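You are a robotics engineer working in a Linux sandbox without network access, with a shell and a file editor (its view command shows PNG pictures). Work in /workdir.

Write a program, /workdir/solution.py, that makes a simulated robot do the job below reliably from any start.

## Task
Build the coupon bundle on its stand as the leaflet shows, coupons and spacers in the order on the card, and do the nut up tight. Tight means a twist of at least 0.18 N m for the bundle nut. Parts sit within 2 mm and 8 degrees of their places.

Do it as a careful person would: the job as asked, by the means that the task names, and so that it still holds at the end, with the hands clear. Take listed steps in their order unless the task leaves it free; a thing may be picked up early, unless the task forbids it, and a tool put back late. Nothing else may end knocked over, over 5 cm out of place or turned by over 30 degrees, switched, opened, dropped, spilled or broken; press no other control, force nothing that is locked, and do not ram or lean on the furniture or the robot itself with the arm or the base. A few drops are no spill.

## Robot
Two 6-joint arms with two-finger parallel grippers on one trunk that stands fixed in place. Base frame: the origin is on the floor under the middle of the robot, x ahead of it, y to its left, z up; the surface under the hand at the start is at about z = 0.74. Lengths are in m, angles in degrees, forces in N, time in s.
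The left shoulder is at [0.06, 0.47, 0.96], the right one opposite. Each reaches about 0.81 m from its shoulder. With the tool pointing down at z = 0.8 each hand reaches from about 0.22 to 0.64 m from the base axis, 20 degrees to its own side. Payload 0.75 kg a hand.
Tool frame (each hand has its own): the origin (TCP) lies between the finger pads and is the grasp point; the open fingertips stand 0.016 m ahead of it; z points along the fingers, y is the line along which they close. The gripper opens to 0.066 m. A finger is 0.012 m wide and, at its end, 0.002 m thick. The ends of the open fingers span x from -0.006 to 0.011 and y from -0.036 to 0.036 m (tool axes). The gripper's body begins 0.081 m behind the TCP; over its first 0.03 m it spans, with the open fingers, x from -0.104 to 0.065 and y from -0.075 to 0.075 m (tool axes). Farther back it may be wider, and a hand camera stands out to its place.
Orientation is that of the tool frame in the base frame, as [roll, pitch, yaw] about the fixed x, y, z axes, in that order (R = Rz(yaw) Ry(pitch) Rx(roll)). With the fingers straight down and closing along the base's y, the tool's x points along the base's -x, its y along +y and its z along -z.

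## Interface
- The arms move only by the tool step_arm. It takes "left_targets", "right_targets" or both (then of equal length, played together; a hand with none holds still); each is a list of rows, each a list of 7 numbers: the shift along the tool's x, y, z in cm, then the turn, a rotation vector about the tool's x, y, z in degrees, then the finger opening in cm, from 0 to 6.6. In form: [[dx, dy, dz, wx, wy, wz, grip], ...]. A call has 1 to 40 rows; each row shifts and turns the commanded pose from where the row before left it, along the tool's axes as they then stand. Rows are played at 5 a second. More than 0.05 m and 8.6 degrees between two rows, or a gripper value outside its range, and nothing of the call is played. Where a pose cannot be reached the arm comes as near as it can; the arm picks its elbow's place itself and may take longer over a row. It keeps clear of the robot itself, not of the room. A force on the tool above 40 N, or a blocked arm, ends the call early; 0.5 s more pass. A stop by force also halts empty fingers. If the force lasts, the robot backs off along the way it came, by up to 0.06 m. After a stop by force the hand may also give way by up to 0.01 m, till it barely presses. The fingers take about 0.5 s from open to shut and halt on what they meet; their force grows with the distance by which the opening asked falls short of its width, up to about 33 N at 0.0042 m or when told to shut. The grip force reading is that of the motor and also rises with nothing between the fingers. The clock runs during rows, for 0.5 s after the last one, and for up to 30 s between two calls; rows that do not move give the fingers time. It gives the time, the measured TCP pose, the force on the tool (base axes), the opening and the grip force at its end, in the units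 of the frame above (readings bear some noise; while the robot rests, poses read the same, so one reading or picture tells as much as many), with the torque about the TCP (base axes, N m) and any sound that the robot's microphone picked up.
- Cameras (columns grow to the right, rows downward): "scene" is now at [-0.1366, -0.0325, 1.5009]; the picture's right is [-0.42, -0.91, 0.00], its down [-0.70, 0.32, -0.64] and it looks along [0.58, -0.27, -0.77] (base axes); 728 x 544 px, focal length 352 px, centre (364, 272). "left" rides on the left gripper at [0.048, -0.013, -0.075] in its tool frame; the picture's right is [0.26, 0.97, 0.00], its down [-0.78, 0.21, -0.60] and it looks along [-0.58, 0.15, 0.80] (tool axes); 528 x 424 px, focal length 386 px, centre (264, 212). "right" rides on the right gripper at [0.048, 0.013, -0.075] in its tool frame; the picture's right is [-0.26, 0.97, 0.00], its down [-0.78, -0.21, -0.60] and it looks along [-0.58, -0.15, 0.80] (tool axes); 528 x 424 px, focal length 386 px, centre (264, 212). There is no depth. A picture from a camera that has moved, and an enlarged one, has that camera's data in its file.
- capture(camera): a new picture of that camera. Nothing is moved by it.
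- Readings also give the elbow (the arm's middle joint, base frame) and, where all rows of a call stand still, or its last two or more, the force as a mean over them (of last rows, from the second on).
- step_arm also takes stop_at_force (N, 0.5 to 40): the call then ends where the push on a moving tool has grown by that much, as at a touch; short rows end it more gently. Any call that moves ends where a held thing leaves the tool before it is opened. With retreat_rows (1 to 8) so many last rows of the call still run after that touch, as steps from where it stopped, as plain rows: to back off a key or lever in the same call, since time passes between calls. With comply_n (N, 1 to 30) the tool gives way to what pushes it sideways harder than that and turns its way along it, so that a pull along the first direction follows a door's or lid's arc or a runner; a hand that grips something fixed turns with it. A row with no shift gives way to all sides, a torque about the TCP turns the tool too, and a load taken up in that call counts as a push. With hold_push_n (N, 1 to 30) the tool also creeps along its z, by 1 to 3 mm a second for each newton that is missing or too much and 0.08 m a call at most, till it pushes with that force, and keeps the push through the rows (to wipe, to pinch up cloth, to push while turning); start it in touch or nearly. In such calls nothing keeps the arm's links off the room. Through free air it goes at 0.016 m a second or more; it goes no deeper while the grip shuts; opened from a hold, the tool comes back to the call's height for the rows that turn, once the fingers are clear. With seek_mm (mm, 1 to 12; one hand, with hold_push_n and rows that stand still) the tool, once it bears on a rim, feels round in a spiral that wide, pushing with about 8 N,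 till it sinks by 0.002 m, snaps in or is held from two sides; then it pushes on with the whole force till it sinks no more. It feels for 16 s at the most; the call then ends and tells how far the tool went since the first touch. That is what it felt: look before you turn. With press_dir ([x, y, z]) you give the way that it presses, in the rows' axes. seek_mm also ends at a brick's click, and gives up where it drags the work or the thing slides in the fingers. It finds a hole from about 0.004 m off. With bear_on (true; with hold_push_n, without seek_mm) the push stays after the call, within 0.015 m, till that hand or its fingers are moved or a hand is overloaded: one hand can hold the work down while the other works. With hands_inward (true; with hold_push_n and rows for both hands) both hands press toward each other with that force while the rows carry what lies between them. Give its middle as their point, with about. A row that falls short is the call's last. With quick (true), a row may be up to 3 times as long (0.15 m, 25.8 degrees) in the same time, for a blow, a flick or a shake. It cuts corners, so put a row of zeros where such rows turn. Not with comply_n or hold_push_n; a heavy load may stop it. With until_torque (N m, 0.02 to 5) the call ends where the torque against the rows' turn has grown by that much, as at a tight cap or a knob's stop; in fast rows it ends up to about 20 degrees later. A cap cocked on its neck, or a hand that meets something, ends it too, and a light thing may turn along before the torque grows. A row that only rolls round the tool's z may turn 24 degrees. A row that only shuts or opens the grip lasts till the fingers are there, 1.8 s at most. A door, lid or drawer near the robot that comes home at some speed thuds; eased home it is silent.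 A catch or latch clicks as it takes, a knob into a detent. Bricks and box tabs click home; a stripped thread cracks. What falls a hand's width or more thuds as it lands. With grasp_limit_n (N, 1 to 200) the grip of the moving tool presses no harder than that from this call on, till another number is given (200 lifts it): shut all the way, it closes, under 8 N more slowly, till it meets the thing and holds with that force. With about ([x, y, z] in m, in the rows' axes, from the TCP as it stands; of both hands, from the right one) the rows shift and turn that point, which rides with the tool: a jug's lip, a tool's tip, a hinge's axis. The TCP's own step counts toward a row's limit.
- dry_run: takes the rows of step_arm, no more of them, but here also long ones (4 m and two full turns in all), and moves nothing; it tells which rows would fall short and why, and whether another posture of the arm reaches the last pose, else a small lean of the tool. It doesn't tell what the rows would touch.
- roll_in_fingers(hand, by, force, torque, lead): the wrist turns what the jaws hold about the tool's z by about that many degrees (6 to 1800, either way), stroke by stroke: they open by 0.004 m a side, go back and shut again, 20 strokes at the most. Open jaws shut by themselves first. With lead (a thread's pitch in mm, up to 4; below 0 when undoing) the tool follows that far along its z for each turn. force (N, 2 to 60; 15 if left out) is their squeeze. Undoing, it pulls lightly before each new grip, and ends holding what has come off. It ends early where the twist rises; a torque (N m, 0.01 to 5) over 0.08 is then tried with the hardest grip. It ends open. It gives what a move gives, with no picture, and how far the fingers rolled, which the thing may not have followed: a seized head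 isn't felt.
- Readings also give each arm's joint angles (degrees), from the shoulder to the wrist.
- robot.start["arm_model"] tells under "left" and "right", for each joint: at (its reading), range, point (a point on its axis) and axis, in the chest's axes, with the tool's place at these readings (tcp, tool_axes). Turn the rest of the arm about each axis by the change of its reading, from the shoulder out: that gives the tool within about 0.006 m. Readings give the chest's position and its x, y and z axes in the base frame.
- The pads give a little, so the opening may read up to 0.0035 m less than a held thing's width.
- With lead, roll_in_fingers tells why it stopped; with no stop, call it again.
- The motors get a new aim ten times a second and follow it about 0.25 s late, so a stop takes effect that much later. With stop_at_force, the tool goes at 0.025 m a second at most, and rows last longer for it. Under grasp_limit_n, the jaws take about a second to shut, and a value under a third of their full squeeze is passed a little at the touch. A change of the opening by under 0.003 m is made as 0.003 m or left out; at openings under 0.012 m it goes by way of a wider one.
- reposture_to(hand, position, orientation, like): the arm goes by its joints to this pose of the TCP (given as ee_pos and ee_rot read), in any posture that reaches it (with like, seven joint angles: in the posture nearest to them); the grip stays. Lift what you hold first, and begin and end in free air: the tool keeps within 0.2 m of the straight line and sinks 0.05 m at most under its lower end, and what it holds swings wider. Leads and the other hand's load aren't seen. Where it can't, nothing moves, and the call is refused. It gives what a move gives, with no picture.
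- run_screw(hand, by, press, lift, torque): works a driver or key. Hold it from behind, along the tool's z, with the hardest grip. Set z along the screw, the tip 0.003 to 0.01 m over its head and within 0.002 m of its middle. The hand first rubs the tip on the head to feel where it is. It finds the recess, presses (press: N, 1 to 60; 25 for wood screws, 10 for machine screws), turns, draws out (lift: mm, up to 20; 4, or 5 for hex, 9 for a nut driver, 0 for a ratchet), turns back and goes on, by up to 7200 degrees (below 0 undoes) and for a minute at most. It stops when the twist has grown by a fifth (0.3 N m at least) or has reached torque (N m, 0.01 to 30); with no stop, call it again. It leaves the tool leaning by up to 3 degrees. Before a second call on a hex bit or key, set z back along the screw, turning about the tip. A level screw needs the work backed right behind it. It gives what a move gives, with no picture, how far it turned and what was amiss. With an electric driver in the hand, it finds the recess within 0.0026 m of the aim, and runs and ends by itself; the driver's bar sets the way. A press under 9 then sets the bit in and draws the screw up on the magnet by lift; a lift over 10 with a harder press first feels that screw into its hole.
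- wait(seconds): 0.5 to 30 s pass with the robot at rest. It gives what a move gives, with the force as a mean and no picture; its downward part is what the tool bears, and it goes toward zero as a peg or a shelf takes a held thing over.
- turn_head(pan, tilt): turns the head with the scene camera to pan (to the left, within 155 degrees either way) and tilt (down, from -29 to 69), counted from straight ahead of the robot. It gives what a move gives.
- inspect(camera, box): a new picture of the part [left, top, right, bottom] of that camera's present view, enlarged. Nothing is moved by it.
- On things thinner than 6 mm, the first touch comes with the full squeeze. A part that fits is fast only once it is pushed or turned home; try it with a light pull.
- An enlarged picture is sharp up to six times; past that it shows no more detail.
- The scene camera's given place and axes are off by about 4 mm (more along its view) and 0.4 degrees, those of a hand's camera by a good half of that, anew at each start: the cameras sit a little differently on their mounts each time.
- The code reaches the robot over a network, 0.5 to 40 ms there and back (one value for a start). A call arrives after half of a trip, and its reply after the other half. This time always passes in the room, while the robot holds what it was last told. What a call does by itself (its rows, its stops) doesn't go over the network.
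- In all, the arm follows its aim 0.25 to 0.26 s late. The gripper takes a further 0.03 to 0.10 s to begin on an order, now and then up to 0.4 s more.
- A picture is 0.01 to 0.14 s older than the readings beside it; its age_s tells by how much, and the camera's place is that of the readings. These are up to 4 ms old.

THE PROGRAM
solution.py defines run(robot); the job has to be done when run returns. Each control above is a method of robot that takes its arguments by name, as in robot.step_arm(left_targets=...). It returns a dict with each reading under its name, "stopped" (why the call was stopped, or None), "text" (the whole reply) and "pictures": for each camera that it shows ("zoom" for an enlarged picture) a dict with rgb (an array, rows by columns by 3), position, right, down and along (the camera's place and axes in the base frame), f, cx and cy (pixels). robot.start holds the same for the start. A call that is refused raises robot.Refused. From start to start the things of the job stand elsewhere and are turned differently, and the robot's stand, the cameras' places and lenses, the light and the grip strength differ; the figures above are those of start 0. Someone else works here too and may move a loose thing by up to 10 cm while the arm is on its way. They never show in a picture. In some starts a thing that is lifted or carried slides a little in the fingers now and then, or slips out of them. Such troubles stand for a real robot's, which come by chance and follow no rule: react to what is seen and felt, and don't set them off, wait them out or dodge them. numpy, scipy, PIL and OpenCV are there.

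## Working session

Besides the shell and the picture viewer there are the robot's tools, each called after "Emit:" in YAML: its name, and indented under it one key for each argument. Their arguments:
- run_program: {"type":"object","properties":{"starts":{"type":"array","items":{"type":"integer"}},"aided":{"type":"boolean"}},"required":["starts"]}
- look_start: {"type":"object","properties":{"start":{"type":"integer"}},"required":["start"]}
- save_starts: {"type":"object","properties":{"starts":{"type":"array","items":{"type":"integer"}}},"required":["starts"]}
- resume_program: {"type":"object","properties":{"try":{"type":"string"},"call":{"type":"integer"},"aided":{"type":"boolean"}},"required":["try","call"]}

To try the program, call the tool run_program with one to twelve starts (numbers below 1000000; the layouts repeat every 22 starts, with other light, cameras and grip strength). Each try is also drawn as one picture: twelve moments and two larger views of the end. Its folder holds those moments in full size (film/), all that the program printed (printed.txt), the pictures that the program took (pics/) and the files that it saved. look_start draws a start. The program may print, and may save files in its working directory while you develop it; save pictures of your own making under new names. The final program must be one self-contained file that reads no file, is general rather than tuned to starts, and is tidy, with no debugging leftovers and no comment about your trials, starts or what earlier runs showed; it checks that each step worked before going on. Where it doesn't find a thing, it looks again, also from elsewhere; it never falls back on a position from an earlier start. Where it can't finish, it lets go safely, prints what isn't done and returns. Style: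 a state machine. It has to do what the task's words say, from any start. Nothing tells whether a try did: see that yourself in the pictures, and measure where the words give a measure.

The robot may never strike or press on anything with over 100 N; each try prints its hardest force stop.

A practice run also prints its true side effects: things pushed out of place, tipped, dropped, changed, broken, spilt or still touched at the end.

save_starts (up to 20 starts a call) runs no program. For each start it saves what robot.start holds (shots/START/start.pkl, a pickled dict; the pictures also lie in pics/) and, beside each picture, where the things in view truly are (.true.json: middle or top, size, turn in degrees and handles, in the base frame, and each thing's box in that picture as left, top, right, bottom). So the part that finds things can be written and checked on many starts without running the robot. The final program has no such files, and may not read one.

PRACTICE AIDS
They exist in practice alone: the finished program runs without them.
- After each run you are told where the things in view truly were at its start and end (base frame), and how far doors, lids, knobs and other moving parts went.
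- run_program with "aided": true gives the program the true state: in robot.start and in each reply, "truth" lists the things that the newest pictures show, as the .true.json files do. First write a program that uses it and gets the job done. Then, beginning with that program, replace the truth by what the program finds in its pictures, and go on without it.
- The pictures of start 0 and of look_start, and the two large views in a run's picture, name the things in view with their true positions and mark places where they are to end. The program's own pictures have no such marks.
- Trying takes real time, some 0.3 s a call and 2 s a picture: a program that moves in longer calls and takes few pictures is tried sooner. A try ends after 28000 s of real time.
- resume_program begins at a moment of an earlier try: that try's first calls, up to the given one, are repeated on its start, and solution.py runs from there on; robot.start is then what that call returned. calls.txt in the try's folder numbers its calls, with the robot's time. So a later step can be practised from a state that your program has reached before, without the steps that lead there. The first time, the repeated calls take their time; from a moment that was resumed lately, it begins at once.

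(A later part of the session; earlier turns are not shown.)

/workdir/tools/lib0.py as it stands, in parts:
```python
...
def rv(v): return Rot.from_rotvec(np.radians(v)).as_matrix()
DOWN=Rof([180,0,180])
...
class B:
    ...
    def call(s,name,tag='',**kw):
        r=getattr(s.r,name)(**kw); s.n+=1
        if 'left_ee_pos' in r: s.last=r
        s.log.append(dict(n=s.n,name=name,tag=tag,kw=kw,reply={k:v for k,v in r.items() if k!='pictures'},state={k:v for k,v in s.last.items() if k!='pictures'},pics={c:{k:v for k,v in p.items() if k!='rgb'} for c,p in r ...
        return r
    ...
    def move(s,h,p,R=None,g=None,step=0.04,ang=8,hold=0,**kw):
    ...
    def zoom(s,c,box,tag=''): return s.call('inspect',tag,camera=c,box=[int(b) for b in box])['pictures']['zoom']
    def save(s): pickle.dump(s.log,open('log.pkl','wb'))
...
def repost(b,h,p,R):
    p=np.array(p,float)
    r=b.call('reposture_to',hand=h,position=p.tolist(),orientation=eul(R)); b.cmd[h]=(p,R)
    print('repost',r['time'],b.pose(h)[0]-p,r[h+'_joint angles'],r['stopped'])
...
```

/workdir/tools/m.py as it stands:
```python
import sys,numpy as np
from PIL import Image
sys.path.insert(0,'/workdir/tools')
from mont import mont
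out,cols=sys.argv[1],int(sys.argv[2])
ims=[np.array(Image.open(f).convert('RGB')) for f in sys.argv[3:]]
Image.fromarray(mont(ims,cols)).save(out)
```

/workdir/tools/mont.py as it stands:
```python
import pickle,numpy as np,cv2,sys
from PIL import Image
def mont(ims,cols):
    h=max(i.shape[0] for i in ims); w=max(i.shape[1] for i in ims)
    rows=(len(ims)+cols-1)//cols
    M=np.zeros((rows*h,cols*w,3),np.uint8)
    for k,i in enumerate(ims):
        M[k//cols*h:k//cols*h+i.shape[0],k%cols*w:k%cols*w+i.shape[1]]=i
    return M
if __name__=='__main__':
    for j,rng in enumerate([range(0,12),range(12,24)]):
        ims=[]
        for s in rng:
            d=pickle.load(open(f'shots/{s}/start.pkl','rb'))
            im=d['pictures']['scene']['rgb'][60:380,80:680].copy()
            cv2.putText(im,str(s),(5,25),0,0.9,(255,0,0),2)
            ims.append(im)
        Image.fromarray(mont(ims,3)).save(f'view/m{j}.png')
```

View /workdir/view/a.png

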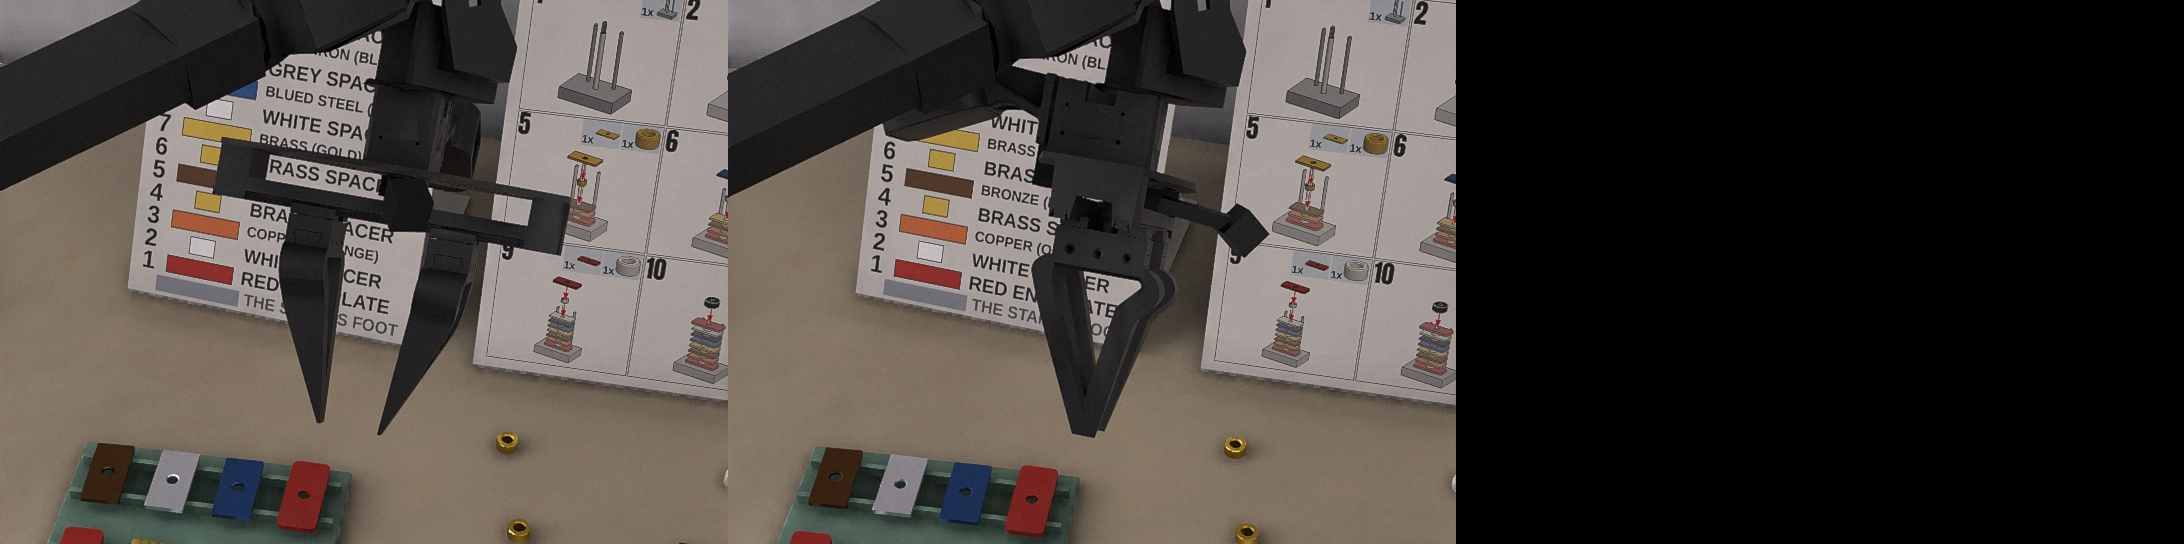

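View /workdir/view/b.png

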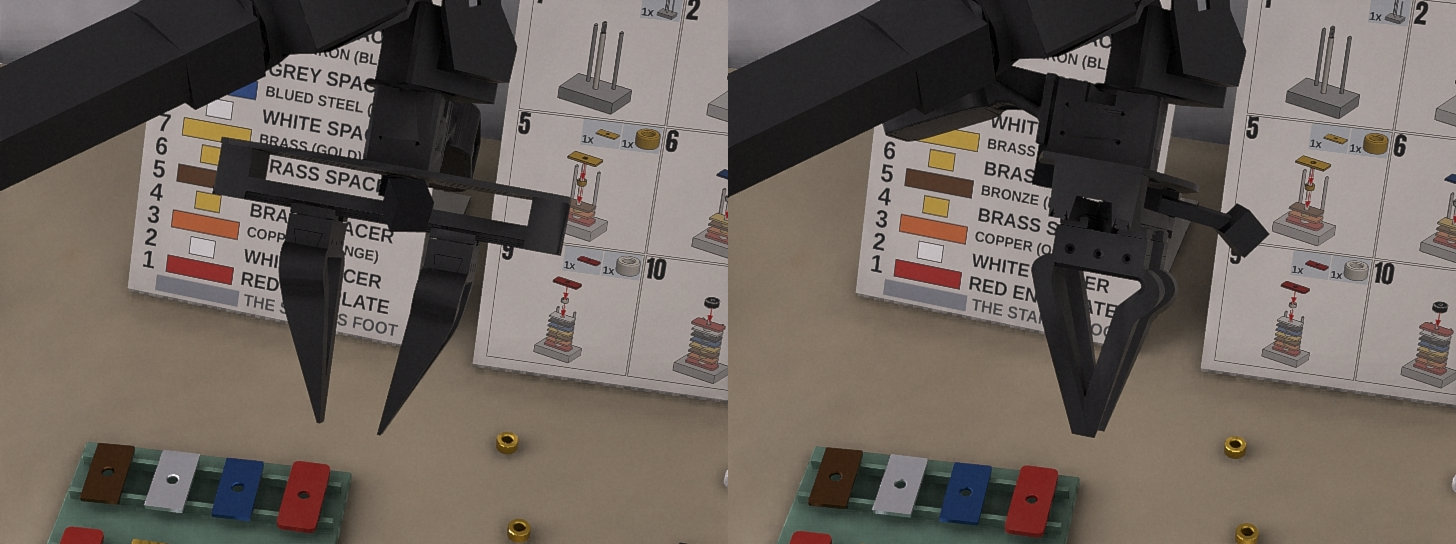

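```bash
cd /workdir/runs/009_start5; python3 - <<'E'
import pickle
L=pickle.load(open('log.pkl','rb'))
for e in L:
    if e['name']=='capture':
        t=e['reply'].get('truth'); print(e['n'],e['tag'],list(e['reply'].keys())[:6],type(t),[ (x['name'],x['centre']) for x in t if 'brass spacer' in x['name']] if isinstance(t,list) else t)
print(L[4]['reply'])
E
cd pics;  python3 /workdir/tools/m.py /workdir/view/a.png 3 $(ls *left.png | tail -9)
```

```text
5 stand ['stopped', 'text', 'taken', 'truth'] <class 'list'> [('brass spacer', [0.493, 0.112, 0.744]), ('brass spacer', [0.62, 0.114, 0.744])]
8 stand ['stopped', 'text', 'taken', 'truth'] <class 'list'> []
11 stand ['stopped', 'text', 'taken', 'truth'] <class 'list'> []
14 stand ['stopped', 'text', 'taken', 'truth'] <class 'list'> []
17 stand ['stopped', 'text', 'taken', 'truth'] <class 'list'> []
20 stand ['stopped', 'text', 'taken', 'truth'] <class 'list'> []
24 brass ['stopped', 'text', 'taken', 'truth'] <class 'list'> [('brass spacer', [0.543, 0.091, 0.744]), ('brass spacer', [0.62, 0.114, 0.744])]
27 rack ['stopped', 'text', 'taken', 'truth'] <class 'list'> []
29 rack ['stopped', 'text', 'taken', 'truth'] <class 'list'> []
32  ['stopped', 'text', 'taken', 'truth'] <class 'list'> []
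{'stopped': None, 'text': 'taken', 'taken': '', 'truth': [{'name': 'coupon stand', 'centre': [0.33, 0.11, 0.798], 'size': [0.084, 0.056, 0.116], 'yaw': 3.0, 'tilt': 0, 'foot_top_z': [0.74, 0.856]}, {'name': 'end plate', 'centre': [0.525, 0.231, 0.756], 'size': [0.058, 0.025, 0.004], 'yaw': 5.0, 'tilt': 0, 'foot_top_z': [0.754, 0.758]}, {'name': 'plastic spacer', 'centre': [0.465, 0.055, 0.744], 'size': [0.015, 0.015, 0.008], 'yaw': 63.0, 'tilt': 0, 'foot_top_z': [0.74, 0.748]}, {'name': 'copper coupon', 'centre': [0.441, 0.266, 0.756], 'size': [0.051, 0.025, 0.003], 'yaw': 6.0, 'tilt': 0, 'foot_top_z': [0.754, 0.757]}, {'name': 'brass spacer', 'centre': [0.493, 0.112, 0.744], 'size': [0.015, 0.015, 0.008], 'yaw': 68.0, 'tilt': 0, 'foot_top_z': [0.74, 0.748]}, {'name': 'bronze coupon', 'centre': [0.511, 0.362, 0.756], 'size': [0.051, 0.025, 0.003], 'yaw': 8.0, 'tilt': 0, 'foot_top_z': [0.754, 0.757]}, {'name': 'brass spacer', 'centre': [0.62, 0.114, 0.744], 'size': [0.015, 0.015, 0.008], 'yaw': -63.0, 'tilt': 0, 'foot_top_z': [0.74, 0.748]}, {'name': 'brass coupon', 'centre': [0.436, 0.31, 0.756], 'size': [0.051, 0.025, 0.003], 'yaw': 5.0, 'tilt': 0, 'foot_top_z': [0.754, 0.757]}, {'name': 'plastic spacer', 'centre': [0.556, -0.22, 0.744], 'size': [0.015, 0.015, 0.008], 'yaw': 20.0, 'tilt': 0, 'foot_top_z': [0.74, 0.748]}, {'name': 'blued steel coupon', 'centre': [0.52, 0.275, 0.756], 'size': [0.051, 0.025, 0.003], 'yaw': 7.0, 'tilt': 0, 'foot_top_z': [0.754, 0.757]}, {'name': 'steel spacer', 'centre': [0.523, -0.335, 0.744], 'size': [0.015, 0.015, 0.008], 'yaw': -32.0, 'tilt': 0, 'foot_top_z': [0.74, 0.748]}, {'name': 'cast iron coupon', 'centre': [0.445, 0.223, 0.756], 'size': [0.051, 0.025, 0.003], 'yaw': 4.0, 'tilt': 0, 'foot_top_z': [0.754, 0.757]}, {'name': 'steel spacer',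 'centre': [0.435, -0.285, 0.744], 'size': [0.015, 0.015, 0.008], 'yaw': -52.0, 'tilt': 0, 'foot_top_z': [0.74, 0.748]}, {'name': 'aluminium coupon', 'centre': [0.516, 0.319, 0.756], 'size': [0.051, 0.025, 0.003], 'yaw': 6.0, 'tilt': 0, 'foot_top_z': [0.754, 0.757]}, {'name': 'plastic spacer', 'centre': [0.627, -0.04, 0.744], 'size': [0.015, 0.015, 0.008], 'yaw': -176.0, 'tilt': 0, 'foot_top_z': [0.74, 0.748]}, {'name': 'end plate', 'centre': [0.431, 0.354, 0.756], 'size': [0.058, 0.025, 0.004], 'yaw': 7.0, 'tilt': 0, 'foot_top_z': [0.754, 0.758]}]}
```

View /workdir/view/a.png

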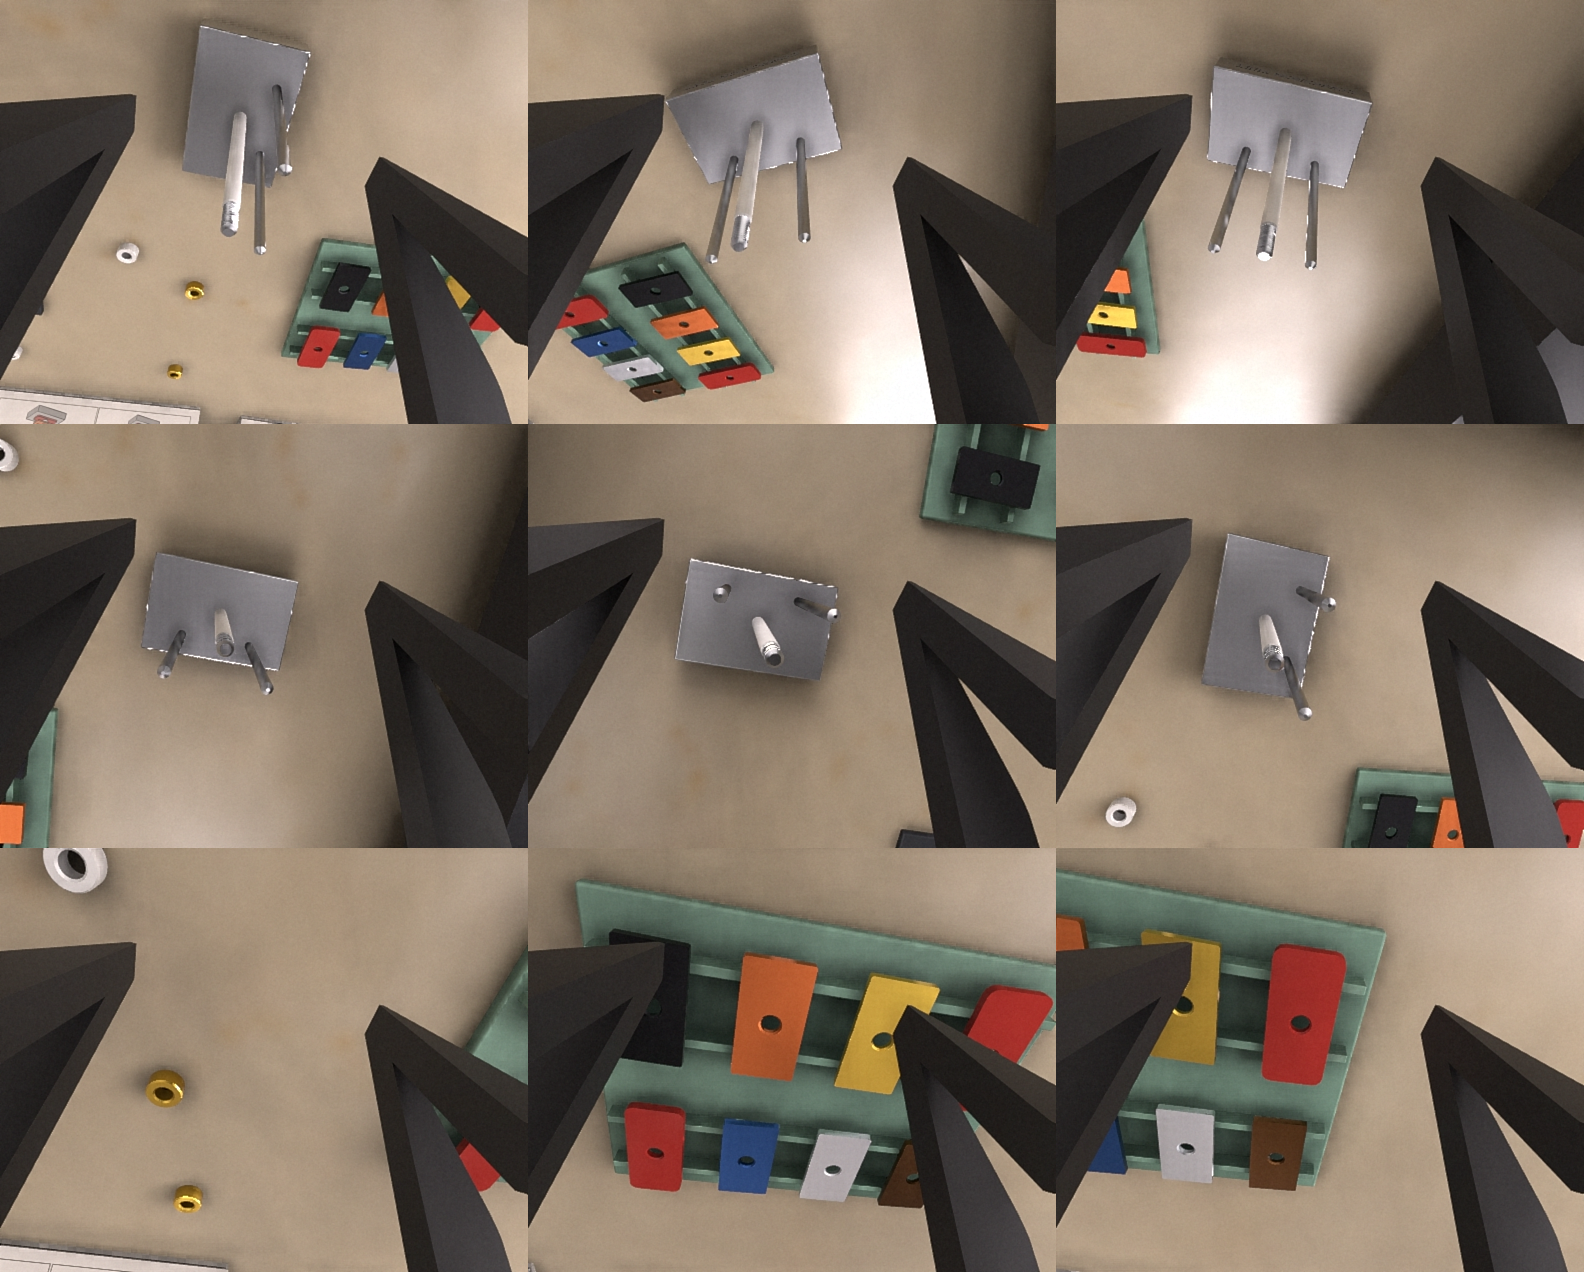

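```bash
cd /workdir; cat > tools/e5.py <<'E'
def run(robot):
    b=B(robot); h='left'
    b.move('right',[0.25,-0.4,1.0],DOWN)
    S=np.array([0.33,0.11,0.856])
    def look(tag,P,R,off,Z,h='left'):
        p=np.array(P)+off
        b.move(h,p,R,hold=2)
        r=b.call('capture',tag,camera=h)
        for u,v,half in Z:
            hw=half*528/424
            b.zoom(h,[u-hw,v-half,u+hw,v+half],tag)
    repost(b,h,[0.30,0.11,0.98],DOWN)
    for yaw,lean,off,Z in ((0,0,[-0.04,0,0.03],[(245,225,36),(245,145,130)]),(60,0,[-0.02,-0.035,0.03],[(230,155,130)]),(90,0,[0,-0.05,0.03],[(212,240,36),(230,165,120)]),(90,-28,[0,-0.02,0.04],[(220,200,90)]),(-90,-28,[0,0.02,0.04],[(245,225,36),(230,195,80)]),(0,-28,[-0.02,0,0.04],[(220,205,105)])):
        R=rv([0,0,yaw])@DOWN@rv([0,-lean,0])
        b.move(h,S+[0,0,0.08],R)
        look('stand',S,R,off,Z)
    b.move(h,S+[0,0,0.08],DOWN)
    b.move(h,[0.493,0.112,0.93],DOWN)
    look('brass',[0.493,0.112,0.744],DOWN,[-0.015,0,0.05],[(165,239,36),(75,36,36)])
    b.move(h,[0.493,0.112,0.9],DOWN)
    look('rack',[0.441,0.266,0.756],DOWN,[-0.02,0,0.06],[(243,172,75),(243,176,36)])
    look('rack',[0.431,0.354,0.756],DOWN,[-0.02,0,0.06],[(244,170,80)])
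    b.move(h,[0.3,0.3,1.0],DOWN)
    h='right'
    R=rv([0,0,23])@rv([0,-15,0])@DOWN
    repost(b,h,[0.55,-0.27,0.9],R)
    N=np.array([0.629,-0.233,0.754])
    look('nut',N,R,[-0.045,-0.02,0.05],[(270,170,90)],h)
    look('steel',[0.523,-0.335,0.748],DOWN,[-0.02,0,0.05],[(270,170,70)],h)
    b.save()
E
cat tools/lib0.py tools/e5.py > solution.py
```

```text
(no output)
```

Emit:
run_program:
  starts: [5]
  aided: true

```text
start 5: the program ran to its end; ended at 42 s after 51 calls; force stops 0; side effects: none; picture: runs/010_start5/film.png
truly, at the start (base frame, m): coupon stand middle [0.33, 0.11, 0.798], turned 3.0 degrees; end plate middle [0.525, 0.231, 0.756], turned 5.0 degrees; copper coupon middle [0.441, 0.266, 0.756], turned 6.0 degrees; brass spacer middle [0.493, 0.112, 0.744], turned 68.0 degrees; bronze coupon middle [0.511, 0.362, 0.756], turned 8.0 degrees; brass coupon middle [0.436, 0.31, 0.756], turned 5.0 degrees; plastic spacer middle [0.556, -0.22, 0.744], turned 20.0 degrees; blued steel coupon middle [0.52, 0.275, 0.756], turned 7.0 degrees; steel spacer middle [0.523, -0.335, 0.744], turned -32.0 degrees; cast iron coupon middle [0.445, 0.223, 0.756], turned 4.0 degrees; steel spacer middle [0.435, -0.285, 0.744], turned -52.0 degrees; aluminium coupon middle [0.516, 0.319, 0.756], turned 6.0 degrees; plastic spacer middle [0.627, -0.04, 0.744], turned -176.0 degrees; end plate middle [0.431, 0.354, 0.756], turned 7.0 degrees; bundle nut middle [0.629, -0.233, 0.747], turned 170.0 degrees; ribbed board middle [0.478, 0.292, 0.747], turned -84.0 degrees
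truly, at the end (base frame, m): coupon stand middle [0.33, 0.11, 0.798], turned 3.0 degrees; end plate middle [0.525, 0.231, 0.756], turned 5.0 degrees; copper coupon middle [0.441, 0.266, 0.756], turned 6.0 degrees; bronze coupon middle [0.511, 0.362, 0.756], turned 8.0 degrees; brass coupon middle [0.436, 0.31, 0.756], turned 5.0 degrees; blued steel coupon middle [0.52, 0.275, 0.756], turned 7.0 degrees; steel spacer middle [0.523, -0.335, 0.744], turned -32.0 degrees; cast iron coupon middle [0.445, 0.223, 0.756], turned 4.0 degrees; steel spacer middle [0.435, -0.285, 0.744], turned -52.0 degrees; aluminium coupon middle [0.516, 0.319, 0.756], turned 6.0 degrees; end plate middle [0.431, 0.354, 0.756], turned 7.0 degrees; bundle nut middle [0.629, -0.233, 0.747], turned 170.0 degrees; spacer board middle [0.51, -0.1, 0.743], turned -90.0 degrees; ribbed board middle [0.478, 0.292, 0.747], turned -84.0 degrees; retained sample bottle middle [0.82, -0.35, 0.829], turned -80.0 degrees; beaker middle [0.8, -0.46, 0.802], turned -105.0 degrees
0.8 0.3] F [-0.7, 1.0, -0.8] w 0.0659 0.0 
4 left t 5.8 cmd [0.29  0.11  0.886] err mm [ 3.7  2.6 -5.6] deg [ 0.9  0.6 -0.2] F [1.1, -1.7, 0.6] w 0.0659 0.0 
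8 left t 8.0 cmd [0.33  0.11  0.936] err mm [-4.5  2.5 -9.3] deg [ 1.1  0.9 -0.7] F [-1.8, 1.3, -0.7] w 0.0659 0.1 
9 left t 9.3 cmd [0.31  0.075 0.886] err mm [-4.9  2.8 -8.8] deg [ 1.3  0.8 -0.3] F [-1.5, 2.4, -0.2] w 0.0659 0.1 
12 left t 10.7 cmd [0.33  0.11  0.936] err mm [ -2.8   1.3 -16.2] deg [ 1.6  1.4 -0.7] F [0.7, -1.3, -0.1] w 0.0659 0.1 
13 left t 12.0 cmd [0.33  0.06  0.886] err mm [ -4.    5.4 -10. ] deg [ 1.3  1.  -0.2] F [-2.1, 2.2, -0.6] w 0.0659 0.1 
17 left t 13.3 cmd [0.33  0.11  0.936] err mm [ -0.5   2.2 -12.3] deg [ 1.7  1.1 -0.2] F [2.0, -1.7, -0.6] w 0.0659 0.1 
18 left t 14.7 cmd [0.33  0.09  0.896] err mm [-0.6  3.4 -4. ] deg [0.7 0.6 0.3] F [1.3, -0.3, -0.2] w 0.0659 0.0 
21 left t 19.8 cmd [0.33  0.11  0.936] err mm [  0.1   0.6 -17.3] deg [1.6 1.2 1. ] F [1.3, -3.4, -0.3] w 0.0659 0.0 
22 left t 21.1 cmd [0.33  0.13  0.896] err mm [ -3.4  -0.5 -15.5] deg [ 1.4  1.5 -0.1] F [3.0, -1.9, -0.3] w 0.0659 0.1 
26 left t 24.1 cmd [0.33  0.11  0.936] err mm [ -2.7  -0.2 -16.6] deg [ 1.5  1.2 -0.8] F [1.9, -2.3, -0.6] w 0.0659 0.1 
27 left t 25.4 cmd [0.31  0.11  0.896] err mm [  1.2   4.5 -15.7] deg [1.5 1.1 0.4] F [2.6, -1.9, -0.4] w 0.0659 0.1 
30 left t 26.8 cmd [0.33  0.11  0.936] err mm [  0.5   2.1 -15.1] deg [ 1.3  1.5 -0. ] F [2.2, -2.5, -0.1] w 0.0659 0.1 
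31 left t 28.3 cmd [0.493 0.112 0.93 ] err mm [ -5.7   5.8 -14.4] deg [0.9 1.4 0.4] F [-4.1, 3.0, -0.3] w 0.0659 0.1 
32 left t 30.0 cmd [0.478 0.112 0.794] err mm [ 2.7  3.8 -7.8] deg [ 0.4  0.7 -0. ] F [0.4, 0.4, 0.9] w 0.0659 0.0 
36 left t 31.2 cmd [0.493 0.112 0.9  ] err mm [ -7.9   3.1 -27.5] deg [1.8 2.5 0.1] F [-0.6, 0.1, -0.7] w 0.0659 0.1 
37 left t 33.1 cmd [0.421 0.266 0.816] err mm [ -4.6   0.5 -13.5] deg [0.8 1.6 0.3] F [1.6, -1.1, -1.4] w 0.0659 0.0 
41 left t 34.6 cmd [0.411 0.354 0.816] err mm [ -5.7  -1.8 -10.4] deg [0.3 1.5 0.2] F [1.7, -1.3, -0.9] w 0.0659 0.1 
44 left t 36.4 cmd [0.3 0.3 1. ] err mm [ -2.8   5.9 -10.6] deg [ 1.   1.7 -0. ] F [-1.0, 0.2, -0.1] w 0.0659 0.1 
repost 38.2 [-0.006 -0.005 -0.011] [21.9, 29.1, 0.0, 82.3, 0.2, 55.7, -0.6] None
46 right t 39.8 cmd [ 0.584 -0.253  0.804] err mm [ -6.   -6.9 -10.6] deg [-0.7  1.6 -0.5] F [-2.0, -1.7, 0.1] w 0.0659 0.1 
49 right t 41.5 cmd [ 0.503 -0.335  0.798] err mm [ -6.6   1.1 -14.7] deg [-0.6  1.6  0.6] F [2.4, 0.6, -0.5] w 0.0659 0.1
```

```bash
cd /workdir/runs/010_start5; cd pics; ls *.png | tr '\n' ' '; python3 /workdir/tools/m.py /workdir/view/a.png 3 $(ls *zoom.png | head -9);  python3 /workdir/tools/m.py /workdir/view/b.png 3 $(ls *zoom.png | tail -7)
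```

```text
000_left.png 000_right.png 000_scene.png 006_left.png 007_zoom.png 008_zoom.png 011_left.png 012_zoom.png 016_left.png 017_zoom.png 018_zoom.png 021_left.png 022_zoom.png 026_left.png 027_zoom.png 028_zoom.png 032_left.png 033_zoom.png 037_left.png 038_zoom.png 039_zoom.png 043_left.png 044_zoom.png 045_zoom.png 047_left.png 048_zoom.png 053_right.png 054_zoom.png 057_right.png 058_zoom.png 
```

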